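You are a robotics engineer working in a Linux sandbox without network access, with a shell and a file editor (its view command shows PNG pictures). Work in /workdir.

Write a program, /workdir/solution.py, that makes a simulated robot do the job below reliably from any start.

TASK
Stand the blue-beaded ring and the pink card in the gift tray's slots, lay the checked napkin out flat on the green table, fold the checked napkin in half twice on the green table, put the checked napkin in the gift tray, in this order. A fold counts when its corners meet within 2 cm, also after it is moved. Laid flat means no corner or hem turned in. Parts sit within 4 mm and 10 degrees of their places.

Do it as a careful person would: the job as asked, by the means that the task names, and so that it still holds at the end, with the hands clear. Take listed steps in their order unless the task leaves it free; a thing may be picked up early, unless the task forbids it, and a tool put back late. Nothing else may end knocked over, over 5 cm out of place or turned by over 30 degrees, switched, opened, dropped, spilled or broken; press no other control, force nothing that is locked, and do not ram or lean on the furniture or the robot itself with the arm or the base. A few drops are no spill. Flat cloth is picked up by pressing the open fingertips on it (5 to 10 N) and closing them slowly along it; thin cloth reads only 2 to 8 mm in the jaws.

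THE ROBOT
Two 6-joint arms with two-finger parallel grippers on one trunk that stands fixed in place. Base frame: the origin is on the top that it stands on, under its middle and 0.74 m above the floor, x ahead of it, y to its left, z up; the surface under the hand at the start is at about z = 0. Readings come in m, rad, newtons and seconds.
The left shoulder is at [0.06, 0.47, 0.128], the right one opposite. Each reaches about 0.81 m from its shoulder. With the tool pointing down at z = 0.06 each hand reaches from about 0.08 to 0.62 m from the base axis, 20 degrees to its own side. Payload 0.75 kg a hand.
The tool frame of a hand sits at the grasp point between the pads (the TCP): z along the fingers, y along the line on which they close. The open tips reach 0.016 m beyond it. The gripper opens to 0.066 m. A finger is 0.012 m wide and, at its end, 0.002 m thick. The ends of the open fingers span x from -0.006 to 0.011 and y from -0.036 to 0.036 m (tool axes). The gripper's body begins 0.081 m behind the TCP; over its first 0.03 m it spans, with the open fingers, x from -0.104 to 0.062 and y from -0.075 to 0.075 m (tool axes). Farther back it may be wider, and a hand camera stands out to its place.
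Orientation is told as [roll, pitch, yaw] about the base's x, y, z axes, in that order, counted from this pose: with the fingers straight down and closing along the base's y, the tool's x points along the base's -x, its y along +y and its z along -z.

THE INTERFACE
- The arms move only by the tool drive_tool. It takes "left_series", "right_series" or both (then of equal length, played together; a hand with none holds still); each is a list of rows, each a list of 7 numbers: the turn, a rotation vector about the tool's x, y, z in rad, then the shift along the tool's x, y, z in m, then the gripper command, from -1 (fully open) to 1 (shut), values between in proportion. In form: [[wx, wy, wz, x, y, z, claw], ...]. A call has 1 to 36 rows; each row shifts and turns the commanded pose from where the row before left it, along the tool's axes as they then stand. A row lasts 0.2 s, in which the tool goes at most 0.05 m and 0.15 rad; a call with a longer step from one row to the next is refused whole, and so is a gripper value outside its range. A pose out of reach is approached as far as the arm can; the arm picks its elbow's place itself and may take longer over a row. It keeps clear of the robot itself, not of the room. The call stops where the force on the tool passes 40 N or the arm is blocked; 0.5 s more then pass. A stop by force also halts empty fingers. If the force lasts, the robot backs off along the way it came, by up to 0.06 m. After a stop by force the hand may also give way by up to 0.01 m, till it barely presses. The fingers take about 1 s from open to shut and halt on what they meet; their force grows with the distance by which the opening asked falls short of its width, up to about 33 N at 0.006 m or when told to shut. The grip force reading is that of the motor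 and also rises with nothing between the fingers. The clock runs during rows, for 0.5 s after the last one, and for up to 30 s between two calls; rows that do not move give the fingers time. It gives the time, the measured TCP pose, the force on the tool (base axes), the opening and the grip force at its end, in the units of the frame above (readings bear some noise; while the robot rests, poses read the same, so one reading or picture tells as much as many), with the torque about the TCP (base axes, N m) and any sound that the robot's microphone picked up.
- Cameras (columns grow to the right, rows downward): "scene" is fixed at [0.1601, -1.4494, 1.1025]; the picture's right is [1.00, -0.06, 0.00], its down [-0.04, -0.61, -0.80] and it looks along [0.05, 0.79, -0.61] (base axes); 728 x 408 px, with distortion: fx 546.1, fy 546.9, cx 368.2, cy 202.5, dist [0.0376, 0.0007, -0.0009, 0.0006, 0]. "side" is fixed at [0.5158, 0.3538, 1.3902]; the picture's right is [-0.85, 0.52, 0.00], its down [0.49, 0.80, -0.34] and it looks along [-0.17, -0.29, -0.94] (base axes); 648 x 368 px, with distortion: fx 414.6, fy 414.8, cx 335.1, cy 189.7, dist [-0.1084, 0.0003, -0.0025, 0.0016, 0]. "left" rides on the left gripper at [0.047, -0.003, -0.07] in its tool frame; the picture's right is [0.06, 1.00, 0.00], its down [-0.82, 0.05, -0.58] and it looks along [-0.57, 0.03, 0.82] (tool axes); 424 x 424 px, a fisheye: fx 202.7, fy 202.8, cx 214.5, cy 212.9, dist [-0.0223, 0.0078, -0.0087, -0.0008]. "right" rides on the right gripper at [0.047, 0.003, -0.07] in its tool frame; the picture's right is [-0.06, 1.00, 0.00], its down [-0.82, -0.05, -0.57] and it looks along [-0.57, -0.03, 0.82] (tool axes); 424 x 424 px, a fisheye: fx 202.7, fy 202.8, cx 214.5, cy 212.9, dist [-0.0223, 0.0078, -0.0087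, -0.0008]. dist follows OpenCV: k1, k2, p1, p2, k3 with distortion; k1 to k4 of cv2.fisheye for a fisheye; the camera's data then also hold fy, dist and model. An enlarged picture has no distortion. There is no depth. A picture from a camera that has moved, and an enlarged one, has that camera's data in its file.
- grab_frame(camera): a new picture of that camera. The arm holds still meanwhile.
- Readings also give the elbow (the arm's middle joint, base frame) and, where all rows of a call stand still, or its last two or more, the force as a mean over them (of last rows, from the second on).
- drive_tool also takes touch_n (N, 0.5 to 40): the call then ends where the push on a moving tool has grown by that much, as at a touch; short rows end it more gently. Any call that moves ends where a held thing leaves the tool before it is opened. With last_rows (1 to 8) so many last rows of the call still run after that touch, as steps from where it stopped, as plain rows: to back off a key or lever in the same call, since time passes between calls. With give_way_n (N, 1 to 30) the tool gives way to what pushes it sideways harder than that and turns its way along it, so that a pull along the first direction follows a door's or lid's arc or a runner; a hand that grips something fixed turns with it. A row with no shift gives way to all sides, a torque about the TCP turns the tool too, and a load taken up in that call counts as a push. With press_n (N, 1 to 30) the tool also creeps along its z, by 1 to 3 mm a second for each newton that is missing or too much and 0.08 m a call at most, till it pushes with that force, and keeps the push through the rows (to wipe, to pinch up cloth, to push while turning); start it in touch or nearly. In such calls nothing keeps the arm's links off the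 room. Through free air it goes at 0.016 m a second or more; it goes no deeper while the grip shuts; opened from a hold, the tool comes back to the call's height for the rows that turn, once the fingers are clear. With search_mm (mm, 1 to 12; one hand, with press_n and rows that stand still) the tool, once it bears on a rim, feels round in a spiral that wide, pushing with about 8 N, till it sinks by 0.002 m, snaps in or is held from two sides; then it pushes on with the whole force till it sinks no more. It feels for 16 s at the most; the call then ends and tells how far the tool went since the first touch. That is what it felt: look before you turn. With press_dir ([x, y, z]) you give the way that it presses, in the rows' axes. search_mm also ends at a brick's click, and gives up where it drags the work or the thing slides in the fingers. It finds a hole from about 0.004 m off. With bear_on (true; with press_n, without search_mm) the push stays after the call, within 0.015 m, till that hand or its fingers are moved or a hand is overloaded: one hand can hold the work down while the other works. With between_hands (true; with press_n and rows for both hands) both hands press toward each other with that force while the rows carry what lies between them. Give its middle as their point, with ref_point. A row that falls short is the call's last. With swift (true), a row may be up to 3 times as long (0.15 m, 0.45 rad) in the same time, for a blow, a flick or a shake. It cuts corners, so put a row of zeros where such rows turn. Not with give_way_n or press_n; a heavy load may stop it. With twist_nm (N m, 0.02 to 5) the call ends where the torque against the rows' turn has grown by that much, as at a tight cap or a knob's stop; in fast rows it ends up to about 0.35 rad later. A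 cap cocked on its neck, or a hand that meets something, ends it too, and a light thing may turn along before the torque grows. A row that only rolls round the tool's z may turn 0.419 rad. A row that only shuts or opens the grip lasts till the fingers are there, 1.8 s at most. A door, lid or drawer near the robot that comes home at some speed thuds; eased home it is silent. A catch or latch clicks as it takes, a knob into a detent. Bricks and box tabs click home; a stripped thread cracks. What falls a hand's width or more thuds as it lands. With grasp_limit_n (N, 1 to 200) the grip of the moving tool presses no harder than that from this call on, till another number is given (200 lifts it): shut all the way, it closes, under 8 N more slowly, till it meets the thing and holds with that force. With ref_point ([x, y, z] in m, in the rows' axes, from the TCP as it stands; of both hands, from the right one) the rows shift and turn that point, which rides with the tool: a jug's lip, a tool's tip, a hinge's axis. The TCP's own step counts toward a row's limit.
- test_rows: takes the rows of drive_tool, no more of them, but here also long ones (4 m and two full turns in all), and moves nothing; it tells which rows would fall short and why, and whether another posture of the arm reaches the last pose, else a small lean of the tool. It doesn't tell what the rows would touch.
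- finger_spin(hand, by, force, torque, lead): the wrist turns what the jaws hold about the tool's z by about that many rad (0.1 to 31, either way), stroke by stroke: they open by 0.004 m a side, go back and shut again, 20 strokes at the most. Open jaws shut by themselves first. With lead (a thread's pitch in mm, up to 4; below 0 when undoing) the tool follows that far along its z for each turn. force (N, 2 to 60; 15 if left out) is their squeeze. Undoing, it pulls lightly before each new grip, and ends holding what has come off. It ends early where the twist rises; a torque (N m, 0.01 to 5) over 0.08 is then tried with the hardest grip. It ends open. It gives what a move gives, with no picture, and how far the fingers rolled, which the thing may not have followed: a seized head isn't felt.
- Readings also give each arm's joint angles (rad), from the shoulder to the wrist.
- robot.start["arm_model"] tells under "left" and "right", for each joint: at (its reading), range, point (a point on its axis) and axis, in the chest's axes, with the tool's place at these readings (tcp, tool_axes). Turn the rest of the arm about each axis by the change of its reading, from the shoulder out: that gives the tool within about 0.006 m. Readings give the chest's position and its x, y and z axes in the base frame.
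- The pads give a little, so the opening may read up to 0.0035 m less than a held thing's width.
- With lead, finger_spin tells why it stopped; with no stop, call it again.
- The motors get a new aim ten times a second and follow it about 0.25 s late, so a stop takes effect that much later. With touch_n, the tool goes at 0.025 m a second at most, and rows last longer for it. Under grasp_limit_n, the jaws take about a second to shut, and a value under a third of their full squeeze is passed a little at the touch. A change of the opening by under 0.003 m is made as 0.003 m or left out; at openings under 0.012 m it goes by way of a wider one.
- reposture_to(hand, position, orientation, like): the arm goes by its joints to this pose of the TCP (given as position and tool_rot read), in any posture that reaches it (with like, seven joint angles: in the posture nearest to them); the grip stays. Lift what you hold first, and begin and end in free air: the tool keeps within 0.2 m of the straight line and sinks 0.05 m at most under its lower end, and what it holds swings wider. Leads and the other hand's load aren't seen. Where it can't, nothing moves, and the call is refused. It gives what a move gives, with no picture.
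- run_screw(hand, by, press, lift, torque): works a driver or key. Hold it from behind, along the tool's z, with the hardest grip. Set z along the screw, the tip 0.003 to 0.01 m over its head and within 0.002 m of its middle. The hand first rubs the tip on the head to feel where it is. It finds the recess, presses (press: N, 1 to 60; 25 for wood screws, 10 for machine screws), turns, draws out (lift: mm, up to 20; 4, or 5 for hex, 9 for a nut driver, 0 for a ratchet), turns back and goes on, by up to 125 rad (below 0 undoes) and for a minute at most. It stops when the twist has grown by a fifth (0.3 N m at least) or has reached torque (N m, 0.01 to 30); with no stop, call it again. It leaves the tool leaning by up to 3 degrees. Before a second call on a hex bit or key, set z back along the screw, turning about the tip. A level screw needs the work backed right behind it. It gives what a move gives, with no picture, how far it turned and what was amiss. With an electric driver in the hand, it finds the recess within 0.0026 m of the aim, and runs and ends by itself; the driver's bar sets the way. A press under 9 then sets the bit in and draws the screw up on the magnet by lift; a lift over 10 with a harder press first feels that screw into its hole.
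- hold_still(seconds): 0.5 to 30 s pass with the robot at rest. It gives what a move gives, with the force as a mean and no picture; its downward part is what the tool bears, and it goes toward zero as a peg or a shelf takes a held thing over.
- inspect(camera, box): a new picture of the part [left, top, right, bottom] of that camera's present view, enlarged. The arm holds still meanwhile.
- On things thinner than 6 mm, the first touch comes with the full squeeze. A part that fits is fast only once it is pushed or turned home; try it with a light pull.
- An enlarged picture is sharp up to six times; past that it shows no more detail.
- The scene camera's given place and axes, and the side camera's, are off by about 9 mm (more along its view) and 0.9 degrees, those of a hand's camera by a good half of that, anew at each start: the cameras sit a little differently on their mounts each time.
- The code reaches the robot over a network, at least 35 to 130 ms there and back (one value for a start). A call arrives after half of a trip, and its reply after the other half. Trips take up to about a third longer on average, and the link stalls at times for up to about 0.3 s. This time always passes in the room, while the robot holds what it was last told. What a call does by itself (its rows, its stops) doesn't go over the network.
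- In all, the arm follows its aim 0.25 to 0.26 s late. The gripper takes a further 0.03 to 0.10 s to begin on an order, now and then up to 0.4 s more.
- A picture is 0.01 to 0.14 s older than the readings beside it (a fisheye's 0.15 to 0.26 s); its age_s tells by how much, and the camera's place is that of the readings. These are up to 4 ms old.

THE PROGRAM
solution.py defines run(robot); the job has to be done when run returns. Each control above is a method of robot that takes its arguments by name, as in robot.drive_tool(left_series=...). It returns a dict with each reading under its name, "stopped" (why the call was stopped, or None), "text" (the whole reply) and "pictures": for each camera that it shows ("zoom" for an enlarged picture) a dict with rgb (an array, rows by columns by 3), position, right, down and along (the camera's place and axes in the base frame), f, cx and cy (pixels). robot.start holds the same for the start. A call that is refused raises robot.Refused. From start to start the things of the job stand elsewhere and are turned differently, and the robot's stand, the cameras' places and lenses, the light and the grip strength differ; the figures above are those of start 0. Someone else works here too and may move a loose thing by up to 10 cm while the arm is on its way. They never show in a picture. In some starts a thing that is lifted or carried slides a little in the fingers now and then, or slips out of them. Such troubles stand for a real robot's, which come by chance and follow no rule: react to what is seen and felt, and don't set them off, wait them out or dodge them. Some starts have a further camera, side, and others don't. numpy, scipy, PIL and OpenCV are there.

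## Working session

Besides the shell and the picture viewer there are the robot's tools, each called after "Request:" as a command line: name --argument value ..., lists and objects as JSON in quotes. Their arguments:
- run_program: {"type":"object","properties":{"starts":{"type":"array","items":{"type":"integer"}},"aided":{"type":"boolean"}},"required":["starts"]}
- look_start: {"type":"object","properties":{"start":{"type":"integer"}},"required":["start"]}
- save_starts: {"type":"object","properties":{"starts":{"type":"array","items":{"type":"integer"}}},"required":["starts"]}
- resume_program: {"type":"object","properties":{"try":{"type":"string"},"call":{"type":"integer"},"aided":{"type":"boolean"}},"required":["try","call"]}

Start 0 reads:
t: 0.0
left_position: [0.3681, 0.2489, 0.2279]
left_tool_rot: [0.007, 0.007, -0.002]
left_force: [0.1, -0.2, -0.2]
left_moment: [-0.02, -0.02, -0.02]
left_grip_width: 0.0659
left_gripper_force: 0.0
left_joint angles: [0.623, 0.072, 0.0, 1.484, -0.002, 1.597, 0.621]
left_elbow: [0.126, 0.4232, 0.423]
right_position: [0.3512, -0.0467, 0.2255]
right_tool_rot: [-0.012, 0.009, 0.0]
right_force: [0.7, 1.0, 0.6]
right_moment: [-0.06, 0.03, 0.02]
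right_grip_width: 0.0659
right_gripper_force: 0.1
right_joint angles: [0.969, 0.675, 0.0, 0.553, 0.002, 1.927, 0.967]
right_elbow: [0.1929, -0.2769, 0.3251]
chest position: [-0.0, 0.0001, 0.128]
chest axes: [[1.0, -0.0004, 0.0], [0.0004, 1.0, 0.0], [0.0, 0.0, 1.0]]
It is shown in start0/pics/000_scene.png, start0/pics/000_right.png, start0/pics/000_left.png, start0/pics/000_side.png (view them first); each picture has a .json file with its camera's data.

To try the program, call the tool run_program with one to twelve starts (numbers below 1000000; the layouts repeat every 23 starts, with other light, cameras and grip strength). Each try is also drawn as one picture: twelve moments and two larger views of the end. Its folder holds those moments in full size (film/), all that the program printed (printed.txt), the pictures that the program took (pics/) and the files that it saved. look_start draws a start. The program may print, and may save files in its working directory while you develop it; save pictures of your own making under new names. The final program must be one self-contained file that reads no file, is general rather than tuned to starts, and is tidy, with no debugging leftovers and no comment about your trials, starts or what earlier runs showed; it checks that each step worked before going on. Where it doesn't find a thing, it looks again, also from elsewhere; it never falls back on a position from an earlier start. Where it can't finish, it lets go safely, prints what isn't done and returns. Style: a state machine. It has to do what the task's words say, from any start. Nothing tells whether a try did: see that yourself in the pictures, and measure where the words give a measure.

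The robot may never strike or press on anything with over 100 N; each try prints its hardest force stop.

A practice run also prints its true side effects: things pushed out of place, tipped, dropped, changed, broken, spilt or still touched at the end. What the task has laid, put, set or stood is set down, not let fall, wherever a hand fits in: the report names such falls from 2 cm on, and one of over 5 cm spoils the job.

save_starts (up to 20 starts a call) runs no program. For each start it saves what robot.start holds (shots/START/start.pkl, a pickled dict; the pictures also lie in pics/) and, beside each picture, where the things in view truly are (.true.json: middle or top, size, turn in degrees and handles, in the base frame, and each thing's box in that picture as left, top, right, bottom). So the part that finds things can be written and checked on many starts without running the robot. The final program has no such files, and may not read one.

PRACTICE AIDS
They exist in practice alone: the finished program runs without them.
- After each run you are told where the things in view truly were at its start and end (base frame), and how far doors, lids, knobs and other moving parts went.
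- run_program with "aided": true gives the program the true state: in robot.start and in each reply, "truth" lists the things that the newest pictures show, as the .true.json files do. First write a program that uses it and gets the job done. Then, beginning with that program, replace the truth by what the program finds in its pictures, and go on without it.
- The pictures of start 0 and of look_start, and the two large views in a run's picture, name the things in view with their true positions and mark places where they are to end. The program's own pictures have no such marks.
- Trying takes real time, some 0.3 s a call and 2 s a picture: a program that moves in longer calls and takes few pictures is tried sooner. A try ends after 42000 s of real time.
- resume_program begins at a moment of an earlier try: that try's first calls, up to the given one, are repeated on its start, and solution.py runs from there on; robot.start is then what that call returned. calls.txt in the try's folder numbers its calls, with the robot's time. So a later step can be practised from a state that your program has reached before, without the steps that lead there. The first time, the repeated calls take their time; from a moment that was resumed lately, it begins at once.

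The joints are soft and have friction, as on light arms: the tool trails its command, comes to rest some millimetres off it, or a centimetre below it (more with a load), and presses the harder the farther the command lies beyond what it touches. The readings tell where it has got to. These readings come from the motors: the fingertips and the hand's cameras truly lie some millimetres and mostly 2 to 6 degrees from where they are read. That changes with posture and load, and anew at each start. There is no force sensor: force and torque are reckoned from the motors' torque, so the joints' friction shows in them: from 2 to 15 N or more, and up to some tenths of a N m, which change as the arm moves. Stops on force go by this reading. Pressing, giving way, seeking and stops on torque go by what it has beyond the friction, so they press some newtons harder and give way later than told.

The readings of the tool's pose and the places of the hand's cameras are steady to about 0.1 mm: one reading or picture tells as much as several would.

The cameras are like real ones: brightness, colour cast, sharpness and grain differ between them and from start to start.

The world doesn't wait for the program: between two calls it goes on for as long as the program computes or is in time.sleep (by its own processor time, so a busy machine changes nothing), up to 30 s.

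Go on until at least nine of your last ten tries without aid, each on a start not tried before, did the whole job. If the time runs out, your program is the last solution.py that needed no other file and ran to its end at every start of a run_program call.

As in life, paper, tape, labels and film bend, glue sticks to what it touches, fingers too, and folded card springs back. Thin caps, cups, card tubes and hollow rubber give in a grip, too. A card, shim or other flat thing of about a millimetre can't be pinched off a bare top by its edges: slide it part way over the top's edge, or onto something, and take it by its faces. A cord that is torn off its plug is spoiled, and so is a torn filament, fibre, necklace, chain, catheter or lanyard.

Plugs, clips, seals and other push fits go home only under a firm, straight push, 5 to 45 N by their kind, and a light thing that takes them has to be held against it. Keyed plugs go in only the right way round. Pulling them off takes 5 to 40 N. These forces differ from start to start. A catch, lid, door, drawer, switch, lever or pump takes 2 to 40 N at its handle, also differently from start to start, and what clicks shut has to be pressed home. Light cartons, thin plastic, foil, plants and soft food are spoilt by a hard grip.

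```bash
cd /workdir; ls -laR . | head -50; cat start0/pics/*.json; nproc; free -g; python3 -c "import sys, numpy, scipy, cv2, PIL; print(sys.version, numpy.__version__, scipy.__version__, cv2.__version__, PIL.__version__)"
```

```text
.:
total 16
drwxr-xr-x  4 agent agent 4096 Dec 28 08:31 .
drwxr-xr-x 22 root  root  4096 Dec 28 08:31 ..
drwxr-xr-x  2 agent agent 4096 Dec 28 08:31 pics
drwxr-xr-x  3 agent agent 4096 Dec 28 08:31 start0

./pics:
total 8
drwxr-xr-x 2 agent agent 4096 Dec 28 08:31 .
drwxr-xr-x 4 agent agent 4096 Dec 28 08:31 ..

./start0:
total 12
drwxr-xr-x 3 agent agent 4096 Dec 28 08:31 .
drwxr-xr-x 4 agent agent 4096 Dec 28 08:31 ..
drwxr-xr-x 2 agent agent 4096 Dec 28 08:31 pics

./start0/pics:
total 1144
drwxr-xr-x 2 agent agent   4096 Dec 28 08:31 .
drwxr-xr-x 3 agent agent   4096 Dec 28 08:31 ..
-rw-r--r-- 1 agent agent    275 Jan  1  1970 000_left.json
-rw-r--r-- 1 agent agent 193575 Jan  1  1970 000_left.png
-rw-r--r-- 1 agent agent    277 Jan  1  1970 000_right.json
-rw-r--r-- 1 agent agent 237316 Jan  1  1970 000_right.png
-rw-r--r-- 1 agent agent    277 Jan  1  1970 000_scene.json
-rw-r--r-- 1 agent agent 369979 Jan  1  1970 000_scene.png
-rw-r--r-- 1 agent agent    275 Jan  1  1970 000_side.json
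-rw-r--r-- 1 agent agent 336639 Jan  1  1970 000_side.png
{"position": [0.3212, 0.2443, 0.2988], "right": [-0.0586, 0.9983, 0.0083], "down": [0.8198, 0.0433, 0.571], "along": [0.5697, 0.0402, -0.8209], "f": 202.7, "cx": 214.5, "cy": 212.9, "fy": 202.8, "dist": [-0.0223, 0.0078, -0.0087, -0.0008], "model": "fisheye", "age_s": 0.215}{"position": [0.3052, -0.0429, 0.2969], "right": [0.058, 0.9983, -0.0119], "down": [0.8215, -0.041, 0.5687], "along": [0.5673, -0.0428, -0.8225], "f": 202.7, "cx": 214.5, "cy": 212.9, "fy": 202.8, "dist": [-0.0223, 0.0078, -0.0087, -0.0008], "model": "fisheye", "age_s": 0.219}{"position": [0.1601, -1.4494, 1.1025], "right": [0.9983, -0.0584, 0.0], "down": [-0.0354, -0.6054, -0.7951], "along": [0.0464, 0.7938, -0.6065], "f": 546.1, "cx": 368.2, "cy": 202.5, "fy": 546.9, "dist": [0.0376, 0.0007, -0.0009, 0.0006, 0], "model": "radial", "age_s": 0.061}{"position": [0.5158, 0.3538, 1.3902], "right": [-0.8533, 0.5214, 0.0], "down": [0.4912, 0.8038, -0.3356], "along": [-0.175, -0.2864, -0.942], "f": 414.6, "cx": 335.1, "cy": 189.7, "fy": 414.8, "dist": [-0.1084, 0.0003, -0.0025, 0.0016, 0], "model": "radial", "age_s": 0.112}2
               total        used        free      shared  buff/cache   available
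Mem:               3           0           3           0           0           3
Swap:              0           0           0
3.13.15 (main, Aug  5 2026, 12:25:43) [GCC 15.3.0] 2.3.5 1.16.1 4.12.0 12.3.0
```

View /workdir/start0/pics/000_scene.png

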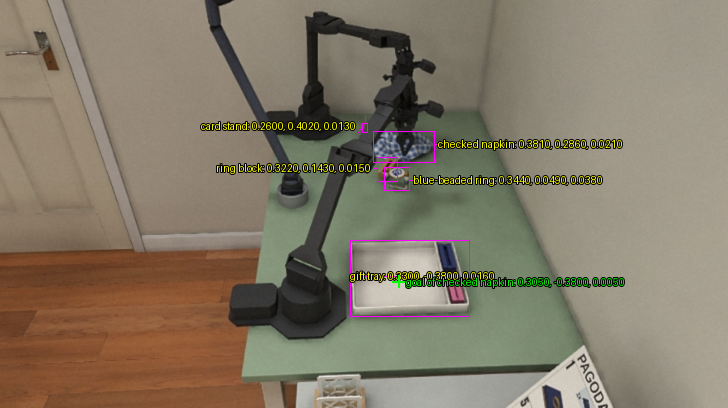

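View /workdir/start0/pics/000_side.png

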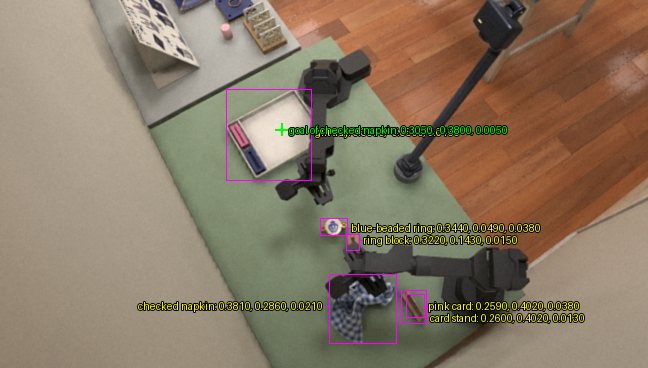

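View /workdir/start0/pics/000_left.png

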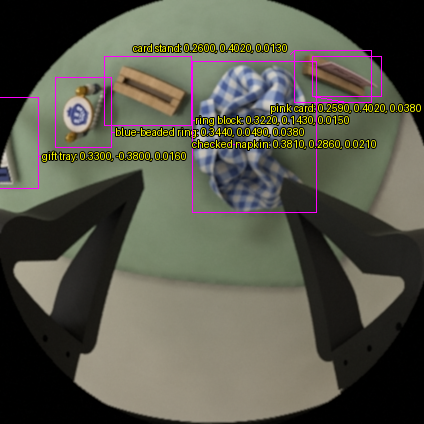

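View /workdir/start0/pics/000_right.png

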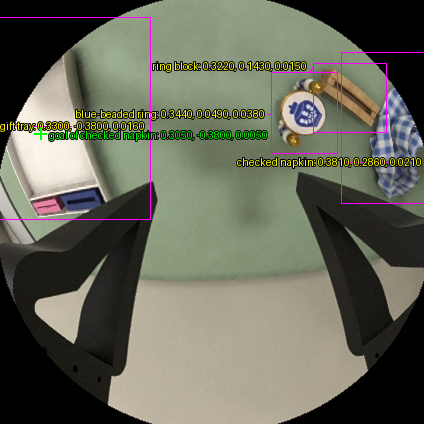

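Request:
save_starts --starts '[0,1,2,3,4,5,6,7,8,9,10,11]'

```text
shots/0: start.pkl, pics/000_scene.true.json, pics/000_right.true.json, pics/000_left.true.json, pics/000_side.true.json
shots/1: start.pkl, pics/000_scene.true.json, pics/000_right.true.json, pics/000_left.true.json, pics/000_side.true.json
shots/2: start.pkl, pics/000_scene.true.json, pics/000_right.true.json, pics/000_left.true.json, pics/000_side.true.json
shots/3: start.pkl, pics/000_scene.true.json, pics/000_right.true.json, pics/000_left.true.json, pics/000_side.true.json
shots/4: start.pkl, pics/000_scene.true.json, pics/000_right.true.json, pics/000_left.true.json, pics/000_side.true.json
shots/5: start.pkl, pics/000_scene.true.json, pics/000_right.true.json, pics/000_left.true.json, pics/000_side.true.json
shots/6: start.pkl, pics/000_scene.true.json, pics/000_right.true.json, pics/000_left.true.json, pics/000_side.true.json
shots/7: start.pkl, pics/000_scene.true.json, pics/000_right.true.json, pics/000_left.true.json, pics/000_side.true.json
shots/8: start.pkl, pics/000_scene.true.json, pics/000_right.true.json, pics/000_left.true.json, pics/000_side.true.json
shots/9: start.pkl, pics/000_scene.true.json, pics/000_right.true.json, pics/000_left.true.json, pics/000_side.true.json
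shots/10: start.pkl, pics/000_scene.true.json, pics/000_right.true.json, pics/000_left.true.json, pics/000_side.true.json
shots/11: start.pkl, pics/000_scene.true.json, pics/000_right.true.json, pics/000_left.true.json, pics/000_side.true.json
```

```bash
cd /workdir; ls -R shots/0; cat shots/0/pics/000_side.true.json; echo; python3 -c "
import pickle
s=pickle.load(open('shots/0/start.pkl','rb'))
for k,v in s.items():
    if k=='pictures':
        for c,p in v.items(): print(c,{kk:(vv if kk!='rgb' else vv.shape) for kk,vv in p.items()})
    else: print(k,':',v)
"
```

```text
shots/0:
pics
start.pkl

shots/0/pics:
000_left.json
000_left.png
000_left.true.json
000_right.json
000_right.png
000_right.true.json
000_scene.json
000_scene.png
000_scene.true.json
000_side.json
000_side.png
000_side.true.json
{"time_s": 0.0, "things": [{"name": "blue-beaded ring", "centre": [0.344, 0.049, 0.038], "size": [0.088, 0.058, 0.076], "yaw": 157.0, "tilt": 0, "foot_top_z": [0.0, 0.076], "box": [320, 218, 347, 235]}, {"name": "pink card", "centre": [0.259, 0.402, 0.038], "size": [0.078, 0.001, 0.06], "yaw": -91.0, "tilt": 2, "foot_top_z": [0.008, 0.068], "box": [406, 294, 424, 317]}, {"name": "checked napkin", "centre": [0.381, 0.286, 0.021], "corners": [[0.34, 0.216, 0.015], [0.509, 0.292, 0.017], [0.461, 0.41, 0.001], [0.275, 0.321, 0.013]], "top_z": 0.068, "own_corners": [[0.273, 0.307, 0.006], [0.342, 0.221, 0.001], [0.334, 0.231, 0.017], [0.461, 0.41, 0.001]], "lies_open": 0.25, "box": [329, 274, 396, 343]}, {"name": "green table", "top": [0.33, -0.045, 0.0], "size": [1.23, 0.81], "yaw": -90.0}, {"name": "gift tray", "top": [0.305, -0.38, 0.005], "size": [0.24, 0.24], "yaw": -90.0}, {"name": "ring block", "centre": [0.322, 0.143, 0.015], "size": [0.099, 0.037, 0.03], "yaw": -116.0,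 "tilt": 0, "foot_top_z": [0.0, 0.03], "box": [346, 234, 359, 250]}, {"name": "card stand", "centre": [0.26, 0.402, 0.013], "size": [0.099, 0.031, 0.026], "yaw": -91.0, "tilt": 0, "foot_top_z": [0.0, 0.026], "box": [401, 290, 426, 323]}, {"name": "gift tray", "centre": [0.33, -0.38, 0.016], "size": [0.25, 0.3, 0.031], "yaw": -90.0, "tilt": 0, "foot_top_z": [0.0, 0.031], "box": [226, 89, 311, 180]}]}
stopped : None
text : t: 0.0
left_position: [0.3681, 0.2489, 0.2279]
left_tool_rot: [0.007, 0.007, -0.002]
left_force: [0.1, -0.2, -0.2]
left_moment: [-0.02, -0.02, -0.02]
left_grip_width: 0.0659
left_gripper_force: 0.0
left_joint angles: [0.623, 0.072, 0.0, 1.484, -0.002, 1.597, 0.621]
left_elbow: [0.126, 0.4232, 0.423]
right_position: [0.3512, -0.0467, 0.2255]
right_tool_rot: [-0.012, 0.009, 0.0]
right_force: [0.7, 1.0, 0.6]
right_moment: [-0.06, 0.03, 0.02]
right_grip_width: 0.0659
right_gripper_force: 0.1
right_joint angles: [0.969, 0.675, 0.0, 0.553, 0.002, 1.927, 0.967]
right_elbow: [0.1929, -0.2769, 0.3251]
chest position: [-0.0, 0.0001, 0.128]
chest axes: [[1.0, -0.0004, 0.0], [0.0004, 1.0, 0.0], [0.0, 0.0, 1.0]]
t : 0.0
left_position : [0.3681, 0.2489, 0.2279]
left_tool_rot : [0.007, 0.007, -0.002]
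left_force : [0.1, -0.2, -0.2]
left_moment : [-0.02, -0.02, -0.02]
left_grip_width : 0.0659
left_gripper_force : 0.0
left_joint angles : [0.623, 0.072, 0.0, 1.484, -0.002, 1.597, 0.621]
left_elbow : [0.126, 0.4232, 0.423]
right_position : [0.3512, -0.0467, 0.2255]
right_tool_rot : [-0.012, 0.009, 0.0]
right_force : [0.7, 1.0, 0.6]
right_moment : [-0.06, 0.03, 0.02]
right_grip_width : 0.0659
right_gripper_force : 0.1
right_joint angles : [0.969, 0.675, 0.0, 0.553, 0.002, 1.927, 0.967]
right_elbow : [0.1929, -0.2769, 0.3251]
chest position : [-0.0, 0.0001, 0.128]
chest axes : [[1.0, -0.0004, 0.0], [0.0004, 1.0, 0.0], [0.0, 0.0, 1.0]]
scene {'position': array([ 0.1601, -1.4494,  1.1025]), 'right': array([ 0.9983, -0.0584,  0.    ]), 'down': array([-0.0354, -0.6054, -0.7951]), 'along': array([ 0.0464,  0.7938, -0.6065]), 'f': 546.1, 'cx': 368.2, 'cy': 202.5, 'fy': 546.9, 'dist': array([ 0.0376,  0.0007, -0.0009,  0.0006,  0.    ]), 'model': 'radial', 'age_s': 0.061, 'rgb': (408, 728, 3)}
right {'position': array([ 0.3052, -0.0429,  0.2969]), 'right': array([ 0.058 ,  0.9983, -0.0119]), 'down': array([ 0.8215, -0.041 ,  0.5687]), 'along': array([ 0.5673, -0.0428, -0.8225]), 'f': 202.7, 'cx': 214.5, 'cy': 212.9, 'fy': 202.8, 'dist': array([-0.0223,  0.0078, -0.0087, -0.0008]), 'model': 'fisheye', 'age_s': 0.219, 'rgb': (424, 424, 3)}
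left {'position': array([0.3212, 0.2443, 0.2988]), 'right': array([-0.0586,  0.9983,  0.0083]), 'down': array([0.8198, 0.0433, 0.571 ]), 'along': array([ 0.5697,  0.0402, -0.8209]), 'f': 202.7, 'cx': 214.5, 'cy': 212.9, 'fy': 202.8, 'dist': array([-0.0223,  0.0078, -0.0087, -0.0008]), 'model': 'fisheye', 'age_s': 0.215, 'rgb': (424, 424, 3)}
side {'position': array([0.5158, 0.3538, 1.3902]), 'right': array([-0.8533,  0.5214,  0.    ]), 'down': array([ 0.4912,  0.8038, -0.3356]), 'along': array([-0.175 , -0.2864, -0.942 ]), 'f': 414.6, 'cx': 335.1, 'cy': 189.7, 'fy': 414.8, 'dist': array([-0.1084,  0.0003, -0.0025,  0.0016,  0.    ]), 'model': 'radial', 'age_s': 0.112, 'rgb': (368, 648, 3)}
arm_model : {'left': {'at': [0.62343, 0.07243, 0.0, 1.48318, -0.00227, 1.59628, 0.62099], 'range': [[-3.05433, 3.05433], [-1.81514, 1.22173], [0.0, 0.0], [0.03491, 3.10669], [-3.05433, 3.05433], [-1.8326, 2.19911], [-3.05433, 3.05433]], 'point': [[0.06, 0.47, -0.048], [0.06, 0.47, 0.0], [0.06, 0.47, 0.0], [0.1258, 0.4227, 0.2949], [0.2882, 0.3059, 0.298], [0.3694, 0.2475, 0.2995], [0.3686, 0.2483, 0.1948]], 'axis': [[0.0, 0.0, -1.0], [0.5838, 0.8119, 0.0], [0.0, 0.0, 0.0], [0.5838, 0.8119, 0.0], [-0.8118, 0.5838, -0.0153], [0.5838, 0.8119, 0.0022], [0.007, -0.0078, 0.9999]], 'slides': [False, False, False, False, False, False, False], 'tcp': [0.368, 0.2491, 0.0998], 'tool_axes': [[-1.0, 0.0016, 0.0062], [0.0016, 1.0, 0.0078], [-0.0062, 0.0078, -1.0]]}, 'right': {'at': [0.96796, 0.67579, 0.0, 0.55344, 0.0014, 1.92754, 0.96621], 'range': [[-3.05433, 3.05433], [-1.81514, 1.22173], [0.0, 0.0], [0.03491, 3.10669], [-3.05433, 3.05433], [-1.8326, 2.19911], [-3.05433, 3.05433]], 'point': [[0.06, -0.47, -0.048], [0.06, -0.47, 0.0], [0.06, -0.47, 0.0], [0.1927, -0.2772, 0.1969], [0.2996, -0.1219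, 0.2639], [0.353, -0.0443, 0.2974], [0.352, -0.0456, 0.1926]], 'axis': [[0.0, 0.0, 1.0], [-0.8237, 0.567, 0.0], [0.0, 0.0, 0.0], [-0.8237, 0.567, 0.0], [0.5343, 0.7761, 0.335], [-0.824, 0.5666, 0.0013], [-0.0097, -0.0117, -0.9999]], 'slides': [False, False, False, False, False, False, False], 'tcp': [0.3512, -0.0467, 0.0976], 'tool_axes': [[-1.0, -0.0013, 0.0089], [-0.0014, 0.9999, -0.0117], [-0.0089, -0.0117, -0.9999]]}}
```

```bash
cd /workdir; cat > show_truth.py <<'E'
import json,glob,sys,pickle
for s in range(int(sys.argv[1]),int(sys.argv[2])):
    T={}
    for f in sorted(glob.glob(f'shots/{s}/pics/*.true.json')):
        for t in json.load(open(f))['things']:
            k=t['name']+('_top' if 'top' in t else '')
            T[k]={a:b for a,b in t.items() if a not in('box','name')}
    st=pickle.load(open(f'shots/{s}/start.pkl','rb'))
    print('---',s,list(st['pictures']),st['left_position'],st['right_position'],st['arm_model']['left']['point'][1],st['chest position'], st['pictures']['scene']['position'])
    for k,v in sorted(T.items()): print('  ',k,v)
E
python3 show_truth.py 0 12
```

```text
--- 0 ['scene', 'right', 'left', 'side'] [0.3681, 0.2489, 0.2279] [0.3512, -0.0467, 0.2255] [0.06, 0.47, 0.0] [-0.0, 0.0001, 0.128] [ 0.1601 -1.4494  1.1025]
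   blue-beaded ring {'centre': [0.344, 0.049, 0.038], 'size': [0.088, 0.058, 0.076], 'yaw': 157.0, 'tilt': 0, 'foot_top_z': [0.0, 0.076]}
   card stand {'centre': [0.26, 0.402, 0.013], 'size': [0.099, 0.031, 0.026], 'yaw': -91.0, 'tilt': 0, 'foot_top_z': [0.0, 0.026]}
   checked napkin {'centre': [0.381, 0.286, 0.021], 'corners': [[0.34, 0.216, 0.015], [0.509, 0.292, 0.017], [0.461, 0.41, 0.001], [0.275, 0.321, 0.013]], 'top_z': 0.068, 'own_corners': [[0.273, 0.307, 0.006], [0.342, 0.221, 0.001], [0.334, 0.231, 0.017], [0.461, 0.41, 0.001]], 'lies_open': 0.25}
   gift tray {'centre': [0.33, -0.38, 0.016], 'size': [0.25, 0.3, 0.031], 'yaw': -90.0, 'tilt': 0, 'foot_top_z': [0.0, 0.031]}
   gift tray_top {'top': [0.305, -0.38, 0.005], 'size': [0.24, 0.24], 'yaw': -90.0}
   green table_top {'top': [0.33, -0.045, 0.0], 'size': [1.23, 0.81], 'yaw': -90.0}
   pink card {'centre': [0.259, 0.402, 0.038], 'size': [0.078, 0.001, 0.06], 'yaw': -91.0, 'tilt': 2, 'foot_top_z': [0.008, 0.068]}
   ring block {'centre': [0.322, 0.143, 0.015], 'size': [0.099, 0.037, 0.03], 'yaw': -116.0, 'tilt': 0, 'foot_top_z': [0.0, 0.03]}
--- 1 ['scene', 'right', 'left', 'side'] [0.3343, 0.3846, 0.2636] [0.3961, -0.4695, 0.205] [0.06, 0.47, 0.0] [0.0002, 0.0001, 0.128] [-0.0399 -0.7212  0.7977]
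   blue-beaded ring {'centre': [0.123, 0.258, 0.038], 'size': [0.088, 0.058, 0.076], 'yaw': 68.0, 'tilt': 0, 'foot_top_z': [0.0, 0.076]}
   card stand {'centre': [0.281, 0.431, 0.013], 'size': [0.099, 0.031, 0.026], 'yaw': -94.0, 'tilt': 0, 'foot_top_z': [0.0, 0.026]}
   checked napkin {'centre': [0.452, 0.355, 0.023], 'corners': [[0.362, 0.307, 0.005], [0.553, 0.347, 0.039], [0.568, 0.451, 0.001], [0.343, 0.39, 0.018]], 'top_z': 0.068, 'own_corners': [[0.337, 0.378, 0.01], [0.406, 0.282, 0.001], [0.412, 0.3, 0.028], [0.568, 0.451, 0.001]], 'lies_open': 0.21}
   fretwork pane {'centre': [0.142, -0.75, 0.053], 'size': [0.091, 0.003, 0.094], 'yaw': 0.0, 'tilt': 0, 'foot_top_z': [0.006, 0.1]}
   gift tray {'centre': [0.33, -0.33, 0.016], 'size': [0.25, 0.3, 0.031], 'yaw': -90.0, 'tilt': 0, 'foot_top_z': [0.0, 0.031]}
   gift tray_top {'top': [0.305, -0.33, 0.005], 'size': [0.24, 0.24], 'yaw': -90.0}
   green table_top {'top': [0.33, 0.005, 0.0], 'size': [1.23, 0.81], 'yaw': -90.0}
   pane block {'centre': [0.142, -0.775, 0.013], 'size': [0.19, 0.11, 0.026], 'yaw': -90.0, 'tilt': 0, 'foot_top_z': [0.0, 0.026]}
   pink card {'centre': [0.28, 0.432, 0.038], 'size': [0.078, 0.001, 0.06], 'yaw': -94.0, 'tilt': 2, 'foot_top_z': [0.008, 0.068]}
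   pink votive {'centre': [0.28, -0.85, 0.03], 'size': [0.04, 0.04, 0.06], 'yaw': -90.0, 'tilt': 0, 'foot_top_z': [0.0, 0.06]}
   ring block {'centre': [0.21, 0.275, 0.015], 'size': [0.099, 0.037, 0.03], 'yaw': -90.0, 'tilt': 0, 'foot_top_z': [0.0, 0.03]}
--- 2 ['scene', 'right', 'left', 'side'] [0.2945, 0.3442, 0.2588] [0.3959, -0.4697, 0.2047] [0.06, 0.47, 0.0] [0.0, 0.0, 0.128] [ 0.4457 -0.7673  0.69  ]
   blue-beaded ring {'centre': [0.136, 0.321, 0.038], 'size': [0.088, 0.058, 0.076], 'yaw': 77.0, 'tilt': 0, 'foot_top_z': [0.0, 0.076]}
   card stand {'centre': [0.3, 0.45, 0.013], 'size': [0.099, 0.031, 0.026], 'yaw': -67.0, 'tilt': 0, 'foot_top_z': [0.0, 0.026]}
   checked napkin {'centre': [0.389, 0.274, 0.025], 'corners': [[0.372, 0.187, 0.013], [0.443, 0.216, 0.012], [0.489, 0.377, 0.014], [0.289, 0.317, 0.009]], 'top_z': 0.073, 'own_corners': [[0.283, 0.302, 0.005], [0.357, 0.209, 0.001], [0.349, 0.209, 0.018], [0.477, 0.369, 0.001]], 'lies_open': 0.22}
   fretwork pane {'centre': [0.142, -0.8, 0.053], 'size': [0.091, 0.003, 0.094], 'yaw': 0.0, 'tilt': 0, 'foot_top_z': [0.006, 0.1]}
   gift tray {'centre': [0.33, -0.33, 0.016], 'size': [0.25, 0.3, 0.031], 'yaw': -90.0, 'tilt': 0, 'foot_top_z': [0.0, 0.031]}
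   gift tray_top {'top': [0.305, -0.33, 0.005], 'size': [0.24, 0.24], 'yaw': -90.0}
   green table_top {'top': [0.33, 0.005, 0.0], 'size': [1.23, 0.81], 'yaw': -90.0}
   pane block {'centre': [0.142, -0.775, 0.013], 'size': [0.19, 0.11, 0.026], 'yaw': -90.0, 'tilt': 0, 'foot_top_z': [0.0, 0.026]}
   pink card {'centre': [0.299, 0.45, 0.038], 'size': [0.078, 0.001, 0.06], 'yaw': -67.0, 'tilt': 2, 'foot_top_z': [0.008, 0.068]}
   pink votive {'centre': [0.28, -0.85, 0.03], 'size': [0.04, 0.04, 0.06], 'yaw': -90.0, 'tilt': 0, 'foot_top_z': [0.0, 0.06]}
   ring block {'centre': [0.21, 0.275, 0.015], 'size': [0.099, 0.037, 0.03], 'yaw': -90.0, 'tilt': 0, 'foot_top_z': [0.0, 0.03]}
--- 3 ['scene', 'right', 'left', 'side'] [0.279, 0.3126, 0.3299] [0.3959, -0.4697, 0.205] [0.06, 0.47, 0.0] [0.0002, 0.0001, 0.1282] [-0.4139  0.3237  0.8756]
   blue-beaded ring {'centre': [0.13, 0.253, 0.038], 'size': [0.088, 0.058, 0.076], 'yaw': 119.0, 'tilt': 0, 'foot_top_z': [0.0, 0.076]}
   card stand {'centre': [0.212, 0.435, 0.013], 'size': [0.099, 0.031, 0.026], 'yaw': -80.0, 'tilt': 0, 'foot_top_z': [0.0, 0.026]}
   checked napkin {'centre': [0.406, 0.308, 0.025], 'corners': [[0.372, 0.226, 0.001], [0.495, 0.323, 0.026], [0.446, 0.439, 0.005], [0.299, 0.316, 0.018]], 'top_z': 0.079, 'own_corners': [[0.299, 0.316, 0.018], [0.372, 0.226, 0.001], [0.402, 0.239, 0.015], [0.446, 0.439, 0.005]], 'lies_open': 0.2}
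   fretwork pane {'centre': [0.142, -0.8, 0.053], 'size': [0.091, 0.003, 0.094], 'yaw': 0.0, 'tilt': 0, 'foot_top_z': [0.006, 0.1]}
   gift tray {'centre': [0.33, -0.33, 0.016], 'size': [0.25, 0.3, 0.031], 'yaw': -90.0, 'tilt': 0, 'foot_top_z': [0.0, 0.031]}
   gift tray_top {'top': [0.305, -0.33, 0.005], 'size': [0.24, 0.24], 'yaw': -90.0}
   green table_top {'top': [0.33, 0.005, 0.0], 'size': [1.23, 0.81], 'yaw': -90.0}
   pane block {'centre': [0.142, -0.775, 0.013], 'size': [0.19, 0.11, 0.026], 'yaw': -90.0, 'tilt': 0, 'foot_top_z': [0.0, 0.026]}
   pink card {'centre': [0.211, 0.435, 0.038], 'size': [0.078, 0.001, 0.06], 'yaw': -80.0, 'tilt': 2, 'foot_top_z': [0.008, 0.068]}
   pink votive {'centre': [0.28, -0.85, 0.03], 'size': [0.04, 0.04, 0.06], 'yaw': -90.0, 'tilt': 0, 'foot_top_z': [0.0, 0.06]}
   ring block {'centre': [0.21, 0.275, 0.015], 'size': [0.099, 0.037, 0.03], 'yaw': -90.0, 'tilt': 0, 'foot_top_z': [0.0, 0.03]}
--- 4 ['scene', 'right', 'left', 'side'] [0.3823, 0.288, 0.257] [0.3477, -0.0673, 0.2262] [0.06, 0.47, 0.0] [-0.0002, -0.0, 0.1282] [ 0.6144 -0.6396  0.8144]
   blue-beaded ring {'centre': [0.125, 0.227, 0.038], 'size': [0.088, 0.058, 0.076], 'yaw': 142.0, 'tilt': 0, 'foot_top_z': [0.0, 0.076]}
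   card stand {'centre': [0.257, 0.366, 0.013], 'size': [0.099, 0.031, 0.026], 'yaw': -102.0, 'tilt': 0, 'foot_top_z': [0.0, 0.026]}
   checked napkin {'centre': [0.385, 0.222, 0.023], 'corners': [[0.377, 0.128, 0.009], [0.509, 0.214, 0.02], [0.466, 0.284, 0.001], [0.283, 0.286, 0.006]], 'top_z': 0.071, 'own_corners': [[0.283, 0.286, 0.006], [0.314, 0.166, 0.001], [0.331, 0.191, 0.015], [0.466, 0.284, 0.001]], 'lies_open': 0.22}
   gift tray {'centre': [0.33, -0.38, 0.016], 'size': [0.25, 0.3, 0.031], 'yaw': -90.0, 'tilt': 0, 'foot_top_z': [0.0, 0.031]}
   gift tray_top {'top': [0.305, -0.38, 0.005], 'size': [0.24, 0.24], 'yaw': -90.0}
   green table_top {'top': [0.33, -0.045, 0.0], 'size': [1.23, 0.81], 'yaw': -90.0}
   pink card {'centre': [0.256, 0.366, 0.038], 'size': [0.078, 0.001, 0.06], 'yaw': -102.0, 'tilt': 2, 'foot_top_z': [0.008, 0.068]}
   ring block {'centre': [0.21, 0.225, 0.015], 'size': [0.099, 0.037, 0.03], 'yaw': -90.0, 'tilt': 0, 'foot_top_z': [0.0, 0.03]}
--- 5 ['scene', 'right', 'left', 'side'] [0.2774, 0.2205, 0.3137] [0.2906, 0.0005, 0.2246] [0.06, 0.47, 0.0] [0.0, -0.0, 0.1278] [-0.5162  0.3629  0.8223]
   blue-beaded ring {'centre': [0.07, 0.119, 0.038], 'size': [0.088, 0.058, 0.076], 'yaw': 49.0, 'tilt': 0, 'foot_top_z': [0.0, 0.076]}
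   card stand {'centre': [0.171, 0.267, 0.013], 'size': [0.099, 0.031, 0.026], 'yaw': -89.0, 'tilt': 0, 'foot_top_z': [0.0, 0.026]}
   checked napkin {'centre': [0.372, 0.411, 0.024], 'corners': [[0.449, 0.35, 0.002], [0.436, 0.521, 0.013], [0.389, 0.557, 0.005], [0.295, 0.349, 0.003]], 'top_z': 0.081, 'own_corners': [[0.279, 0.392, 0.015], [0.359, 0.33, 0.001], [0.353, 0.35, 0.013], [0.389, 0.557, 0.005]], 'lies_open': 0.21}
   gift tray {'centre': [0.33, -0.33, 0.016], 'size': [0.25, 0.3, 0.031], 'yaw': -90.0, 'tilt': 0, 'foot_top_z': [0.0, 0.031]}
   gift tray_top {'top': [0.305, -0.33, 0.005], 'size': [0.24, 0.24], 'yaw': -90.0}
   green table_top {'top': [0.33, 0.005, 0.0], 'size': [1.23, 0.81], 'yaw': -90.0}
   pink card {'centre': [0.17, 0.267, 0.038], 'size': [0.078, 0.001, 0.06], 'yaw': -89.0, 'tilt': 2, 'foot_top_z': [0.008, 0.068]}
   ring block {'centre': [0.047, 0.214, 0.015], 'size': [0.099, 0.037, 0.03], 'yaw': -52.0, 'tilt': 0, 'foot_top_z': [0.0, 0.03]}
--- 6 ['scene', 'right', 'left', 'side'] [0.4227, 0.4046, 0.2646] [0.29, 0.0018, 0.2253] [0.06, 0.47, 0.0] [-0.0002, -0.0, 0.128] [-0.5276  0.2859  0.7762]
   blue-beaded ring {'centre': [0.127, 0.292, 0.038], 'size': [0.088, 0.058, 0.076], 'yaw': 159.0, 'tilt': 0, 'foot_top_z': [0.0, 0.076]}
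   card stand {'centre': [0.237, 0.429, 0.013], 'size': [0.099, 0.031, 0.026], 'yaw': -68.0, 'tilt': 0, 'foot_top_z': [0.0, 0.026]}
   checked napkin {'centre': [0.408, 0.293, 0.024], 'corners': [[0.406, 0.213, 0.017], [0.484, 0.267, 0.036], [0.433, 0.418, 0.003], [0.304, 0.31, 0.017]], 'top_z': 0.068, 'own_corners': [[0.302, 0.297, 0.009], [0.389, 0.221, 0.001], [0.391, 0.221, 0.019], [0.433, 0.418, 0.003]], 'lies_open': 0.19}
   gift tray {'centre': [0.33, -0.33, 0.016], 'size': [0.25, 0.3, 0.031], 'yaw': -90.0, 'tilt': 0, 'foot_top_z': [0.0, 0.031]}
   gift tray_top {'top': [0.305, -0.33, 0.005], 'size': [0.24, 0.24], 'yaw': -90.0}
   green table_top {'top': [0.33, 0.005, 0.0], 'size': [1.23, 0.81], 'yaw': -90.0}
   pink card {'centre': [0.236, 0.428, 0.038], 'size': [0.078, 0.001, 0.06], 'yaw': -68.0, 'tilt': 2, 'foot_top_z': [0.008, 0.068]}
   ring block {'centre': [0.21, 0.275, 0.015], 'size': [0.099, 0.037, 0.03], 'yaw': -90.0, 'tilt': 0, 'foot_top_z': [0.0, 0.03]}
--- 7 ['scene', 'right', 'left', 'side'] [0.3063, 0.3248, 0.2511] [0.3527, -0.0362, 0.2245] [0.06, 0.47, 0.0] [0.0001, -0.0002, 0.1282] [ 0.1181 -0.5712  0.9293]
   blue-beaded ring {'centre': [0.242, 0.183, 0.038], 'size': [0.088, 0.058, 0.076], 'yaw': -169.0, 'tilt': 0, 'foot_top_z': [0.0, 0.076]}
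   card stand {'centre': [0.231, 0.407, 0.013], 'size': [0.099, 0.031, 0.026], 'yaw': -85.0, 'tilt': 0, 'foot_top_z': [0.0, 0.026]}
   checked napkin {'centre': [0.437, 0.374, 0.023], 'corners': [[0.492, 0.287, 0.001], [0.528, 0.487, 0.002], [0.355, 0.421, 0.029], [0.349, 0.334, 0.001]], 'top_z': 0.073, 'own_corners': [[0.34, 0.39, 0.002], [0.407, 0.3, 0.001], [0.397, 0.301, 0.001], [0.528, 0.487, 0.002]], 'lies_open': 0.21}
   gift tray {'centre': [0.33, -0.33, 0.016], 'size': [0.25, 0.3, 0.031], 'yaw': -90.0, 'tilt': 0, 'foot_top_z': [0.0, 0.031]}
   gift tray_top {'top': [0.305, -0.33, 0.005], 'size': [0.24, 0.24], 'yaw': -90.0}
   green table_top {'top': [0.33, 0.005, 0.0], 'size': [1.23, 0.81], 'yaw': -90.0}
   pink card {'centre': [0.23, 0.407, 0.038], 'size': [0.078, 0.001, 0.06], 'yaw': -85.0, 'tilt': 2, 'foot_top_z': [0.008, 0.068]}
   ring block {'centre': [0.21, 0.275, 0.015], 'size': [0.099, 0.037, 0.03], 'yaw': -90.0, 'tilt': 0, 'foot_top_z': [0.0, 0.03]}
--- 8 ['scene', 'right', 'left', 'side'] [0.28, 0.3606, 0.2764] [0.2899, 0.0024, 0.2236] [0.06, 0.47, 0.0] [-0.0002, 0.0001, 0.1278] [-0.3317  0.4848  0.8496]
   blue-beaded ring {'centre': [0.132, 0.288, 0.038], 'size': [0.088, 0.058, 0.076], 'yaw': -132.0, 'tilt': 0, 'foot_top_z': [0.0, 0.076]}
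   card stand {'centre': [0.244, 0.39, 0.013], 'size': [0.099, 0.031, 0.026], 'yaw': -93.0, 'tilt': 0, 'foot_top_z': [0.0, 0.026]}
   checked napkin {'centre': [0.349, 0.3, 0.021], 'corners': [[0.379, 0.217, 0.006], [0.465, 0.389, 0.003], [0.274, 0.367, 0.018], [0.259, 0.267, 0.001]], 'top_z': 0.066, 'own_corners': [[0.257, 0.347, 0.001], [0.293, 0.229, 0.001], [0.301, 0.239, 0.002], [0.465, 0.389, 0.003]], 'lies_open': 0.23}
   gift tray {'centre': [0.33, -0.33, 0.016], 'size': [0.25, 0.3, 0.031], 'yaw': -90.0, 'tilt': 0, 'foot_top_z': [0.0, 0.031]}
   gift tray_top {'top': [0.305, -0.33, 0.005], 'size': [0.24, 0.24], 'yaw': -90.0}
   green table_top {'top': [0.33, 0.005, 0.0], 'size': [1.23, 0.81], 'yaw': -90.0}
   pink card {'centre': [0.243, 0.39, 0.038], 'size': [0.078, 0.001, 0.06], 'yaw': -93.0, 'tilt': 2, 'foot_top_z': [0.008, 0.068]}
   ring block {'centre': [0.21, 0.275, 0.015], 'size': [0.099, 0.037, 0.03], 'yaw': -90.0, 'tilt': 0, 'foot_top_z': [0.0, 0.03]}
--- 9 ['scene', 'right', 'left', 'side'] [0.3082, 0.3797, 0.2994] [0.3959, -0.4699, 0.2044] [0.06, 0.47, 0.0] [-0.0001, -0.0001, 0.128] [-0.3427  0.3986  0.9084]
   blue-beaded ring {'centre': [0.111, 0.293, 0.038], 'size': [0.088, 0.058, 0.076], 'yaw': -3.0, 'tilt': 0, 'foot_top_z': [0.0, 0.076]}
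   card stand {'centre': [0.262, 0.432, 0.013], 'size': [0.099, 0.031, 0.026], 'yaw': -65.0, 'tilt': 0, 'foot_top_z': [0.0, 0.026]}
   checked napkin {'centre': [0.443, 0.343, 0.025], 'corners': [[0.416, 0.253, 0.051], [0.544, 0.343, 0.003], [0.518, 0.458, 0.002], [0.345, 0.379, 0.016]], 'top_z': 0.074, 'own_corners': [[0.343, 0.37, 0.004], [0.403, 0.275, 0.001], [0.416, 0.253, 0.051], [0.518, 0.458, 0.002]], 'lies_open': 0.23}
   fretwork pane {'centre': [0.142, -0.8, 0.053], 'size': [0.091, 0.003, 0.094], 'yaw': 0.0, 'tilt': 0, 'foot_top_z': [0.006, 0.1]}
   gift tray {'centre': [0.33, -0.33, 0.016], 'size': [0.25, 0.3, 0.031], 'yaw': -90.0, 'tilt': 0, 'foot_top_z': [0.0, 0.031]}
   gift tray_top {'top': [0.305, -0.33, 0.005], 'size': [0.24, 0.24], 'yaw': -90.0}
   green table_top {'top': [0.33, 0.005, 0.0], 'size': [1.23, 0.81], 'yaw': -90.0}
   pane block {'centre': [0.142, -0.775, 0.013], 'size': [0.19, 0.11, 0.026], 'yaw': -90.0, 'tilt': 0, 'foot_top_z': [0.0, 0.026]}
   pink card {'centre': [0.261, 0.431, 0.038], 'size': [0.078, 0.001, 0.06], 'yaw': -65.0, 'tilt': 2, 'foot_top_z': [0.008, 0.068]}
   pink votive {'centre': [0.28, -0.85, 0.03], 'size': [0.04, 0.04, 0.06], 'yaw': -90.0, 'tilt': 0, 'foot_top_z': [0.0, 0.06]}
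   ring block {'centre': [0.21, 0.275, 0.015], 'size': [0.099, 0.037, 0.03], 'yaw': -90.0, 'tilt': 0, 'foot_top_z': [0.0, 0.03]}
--- 10 ['scene', 'right', 'left', 'side'] [0.3442, 0.3162, 0.2285] [0.3958, -0.4699, 0.2043] [0.06, 0.47, 0.0] [0.0001, 0.0001, 0.128] [-0.298   0.2906  0.9779]
   blue-beaded ring {'centre': [0.138, 0.327, 0.038], 'size': [0.088, 0.058, 0.076], 'yaw': 104.0, 'tilt': 0, 'foot_top_z': [0.0, 0.076]}
   card stand {'centre': [0.227, 0.39, 0.013], 'size': [0.099, 0.031, 0.026], 'yaw': -91.0, 'tilt': 0, 'foot_top_z': [0.0, 0.026]}
   checked napkin {'centre': [0.428, 0.384, 0.025], 'corners': [[0.353, 0.321, 0.001], [0.495, 0.312, 0.001], [0.489, 0.507, 0.017], [0.331, 0.404, 0.023]], 'top_z': 0.075, 'own_corners': [[0.331, 0.381, 0.003], [0.4, 0.299, 0.001], [0.395, 0.3, 0.001], [0.485, 0.504, 0.001]], 'lies_open': 0.21}
   fretwork pane {'centre': [0.142, -0.8, 0.053], 'size': [0.091, 0.003, 0.094], 'yaw': 0.0, 'tilt': 0, 'foot_top_z': [0.006, 0.1]}
   gift tray {'centre': [0.33, -0.33, 0.016], 'size': [0.25, 0.3, 0.031], 'yaw': -90.0, 'tilt': 0, 'foot_top_z': [0.0, 0.031]}
   gift tray_top {'top': [0.305, -0.33, 0.005], 'size': [0.24, 0.24], 'yaw': -90.0}
   green table_top {'top': [0.33, 0.005, 0.0], 'size': [1.23, 0.81], 'yaw': -90.0}
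   pane block {'centre': [0.142, -0.775, 0.013], 'size': [0.19, 0.11, 0.026], 'yaw': -90.0, 'tilt': 0, 'foot_top_z': [0.0, 0.026]}
   pink card {'centre': [0.226, 0.39, 0.038], 'size': [0.078, 0.001, 0.06], 'yaw': -91.0, 'tilt': 2, 'foot_top_z': [0.008, 0.068]}
   pink votive {'centre': [0.28, -0.85, 0.03], 'size': [0.04, 0.04, 0.06], 'yaw': -90.0, 'tilt': 0, 'foot_top_z': [0.0, 0.06]}
   ring block {'centre': [0.21, 0.275, 0.015], 'size': [0.099, 0.037, 0.03], 'yaw': -90.0, 'tilt': 0, 'foot_top_z': [0.0, 0.03]}
--- 11 ['scene', 'right', 'left', 'side'] [0.3181, 0.3521, 0.3348] [0.3959, -0.4705, 0.2044] [0.06, 0.47, 0.0] [-0.0, 0.0001, 0.1279] [-0.5011  0.3525  0.894 ]
   blue-beaded ring {'centre': [0.014, 0.226, 0.038], 'size': [0.088, 0.058, 0.076], 'yaw': 5.0, 'tilt': 0, 'foot_top_z': [0.0, 0.076]}
   card stand {'centre': [0.166, 0.298, 0.013], 'size': [0.099, 0.031, 0.026], 'yaw': -79.0, 'tilt': 0, 'foot_top_z': [0.0, 0.026]}
   checked napkin {'centre': [0.397, 0.376, 0.025], 'corners': [[0.412, 0.282, 0.017], [0.518, 0.438, 0.007], [0.319, 0.448, 0.021], [0.29, 0.368, 0.003]], 'top_z': 0.072, 'own_corners': [[0.309, 0.441, 0.011], [0.313, 0.323, 0.001], [0.364, 0.337, 0.031], [0.504, 0.446, 0.001]], 'lies_open': 0.21}
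   fretwork pane {'centre': [0.142, -0.8, 0.053], 'size': [0.091, 0.003, 0.094], 'yaw': 0.0, 'tilt': 0, 'foot_top_z': [0.006, 0.1]}
   gift tray {'centre': [0.33, -0.33, 0.016], 'size': [0.25, 0.3, 0.031], 'yaw': -90.0, 'tilt': 0, 'foot_top_z': [0.0, 0.031]}
   gift tray_top {'top': [0.305, -0.33, 0.005], 'size': [0.24, 0.24], 'yaw': -90.0}
   green table_top {'top': [0.33, 0.005, 0.0], 'size': [1.23, 0.81], 'yaw': -90.0}
   pane block {'centre': [0.142, -0.775, 0.013], 'size': [0.19, 0.11, 0.026], 'yaw': -90.0, 'tilt': 0, 'foot_top_z': [0.0, 0.026]}
   pink card {'centre': [0.165, 0.298, 0.038], 'size': [0.078, 0.001, 0.06], 'yaw': -79.0, 'tilt': 2, 'foot_top_z': [0.008, 0.068]}
   pink votive {'centre': [0.28, -0.85, 0.03], 'size': [0.04, 0.04, 0.06], 'yaw': -90.0, 'tilt': 0, 'foot_top_z': [0.0, 0.06]}
   ring block {'centre': [0.077, 0.227, 0.015], 'size': [0.099, 0.037, 0.03], 'yaw': -97.0, 'tilt': 0, 'foot_top_z': [0.0, 0.03]}
```

Request:
save_starts --starts '[12,13,14,15,16,17,18,19,20,21,22]'

```text
shots/12: start.pkl, pics/000_scene.true.json, pics/000_right.true.json, pics/000_left.true.json, pics/000_side.true.json
shots/13: start.pkl, pics/000_scene.true.json, pics/000_right.true.json, pics/000_left.true.json, pics/000_side.true.json
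shots/14: start.pkl, pics/000_scene.true.json, pics/000_right.true.json, pics/000_left.true.json, pics/000_side.true.json
shots/15: start.pkl, pics/000_scene.true.json, pics/000_right.true.json, pics/000_left.true.json, pics/000_side.true.json
shots/16: start.pkl, pics/000_scene.true.json, pics/000_right.true.json, pics/000_left.true.json, pics/000_side.true.json
shots/17: start.pkl, pics/000_scene.true.json, pics/000_right.true.json, pics/000_left.true.json, pics/000_side.true.json
shots/18: start.pkl, pics/000_scene.true.json, pics/000_right.true.json, pics/000_left.true.json, pics/000_side.true.json
shots/19: start.pkl, pics/000_scene.true.json, pics/000_right.true.json, pics/000_left.true.json, pics/000_side.true.json
shots/20: start.pkl, pics/000_scene.true.json, pics/000_right.true.json, pics/000_left.true.json, pics/000_side.true.json
shots/21: start.pkl, pics/000_scene.true.json, pics/000_right.true.json, pics/000_left.true.json, pics/000_side.true.json
shots/22: start.pkl, pics/000_scene.true.json, pics/000_right.true.json, pics/000_left.true.json, pics/000_side.true.json
```

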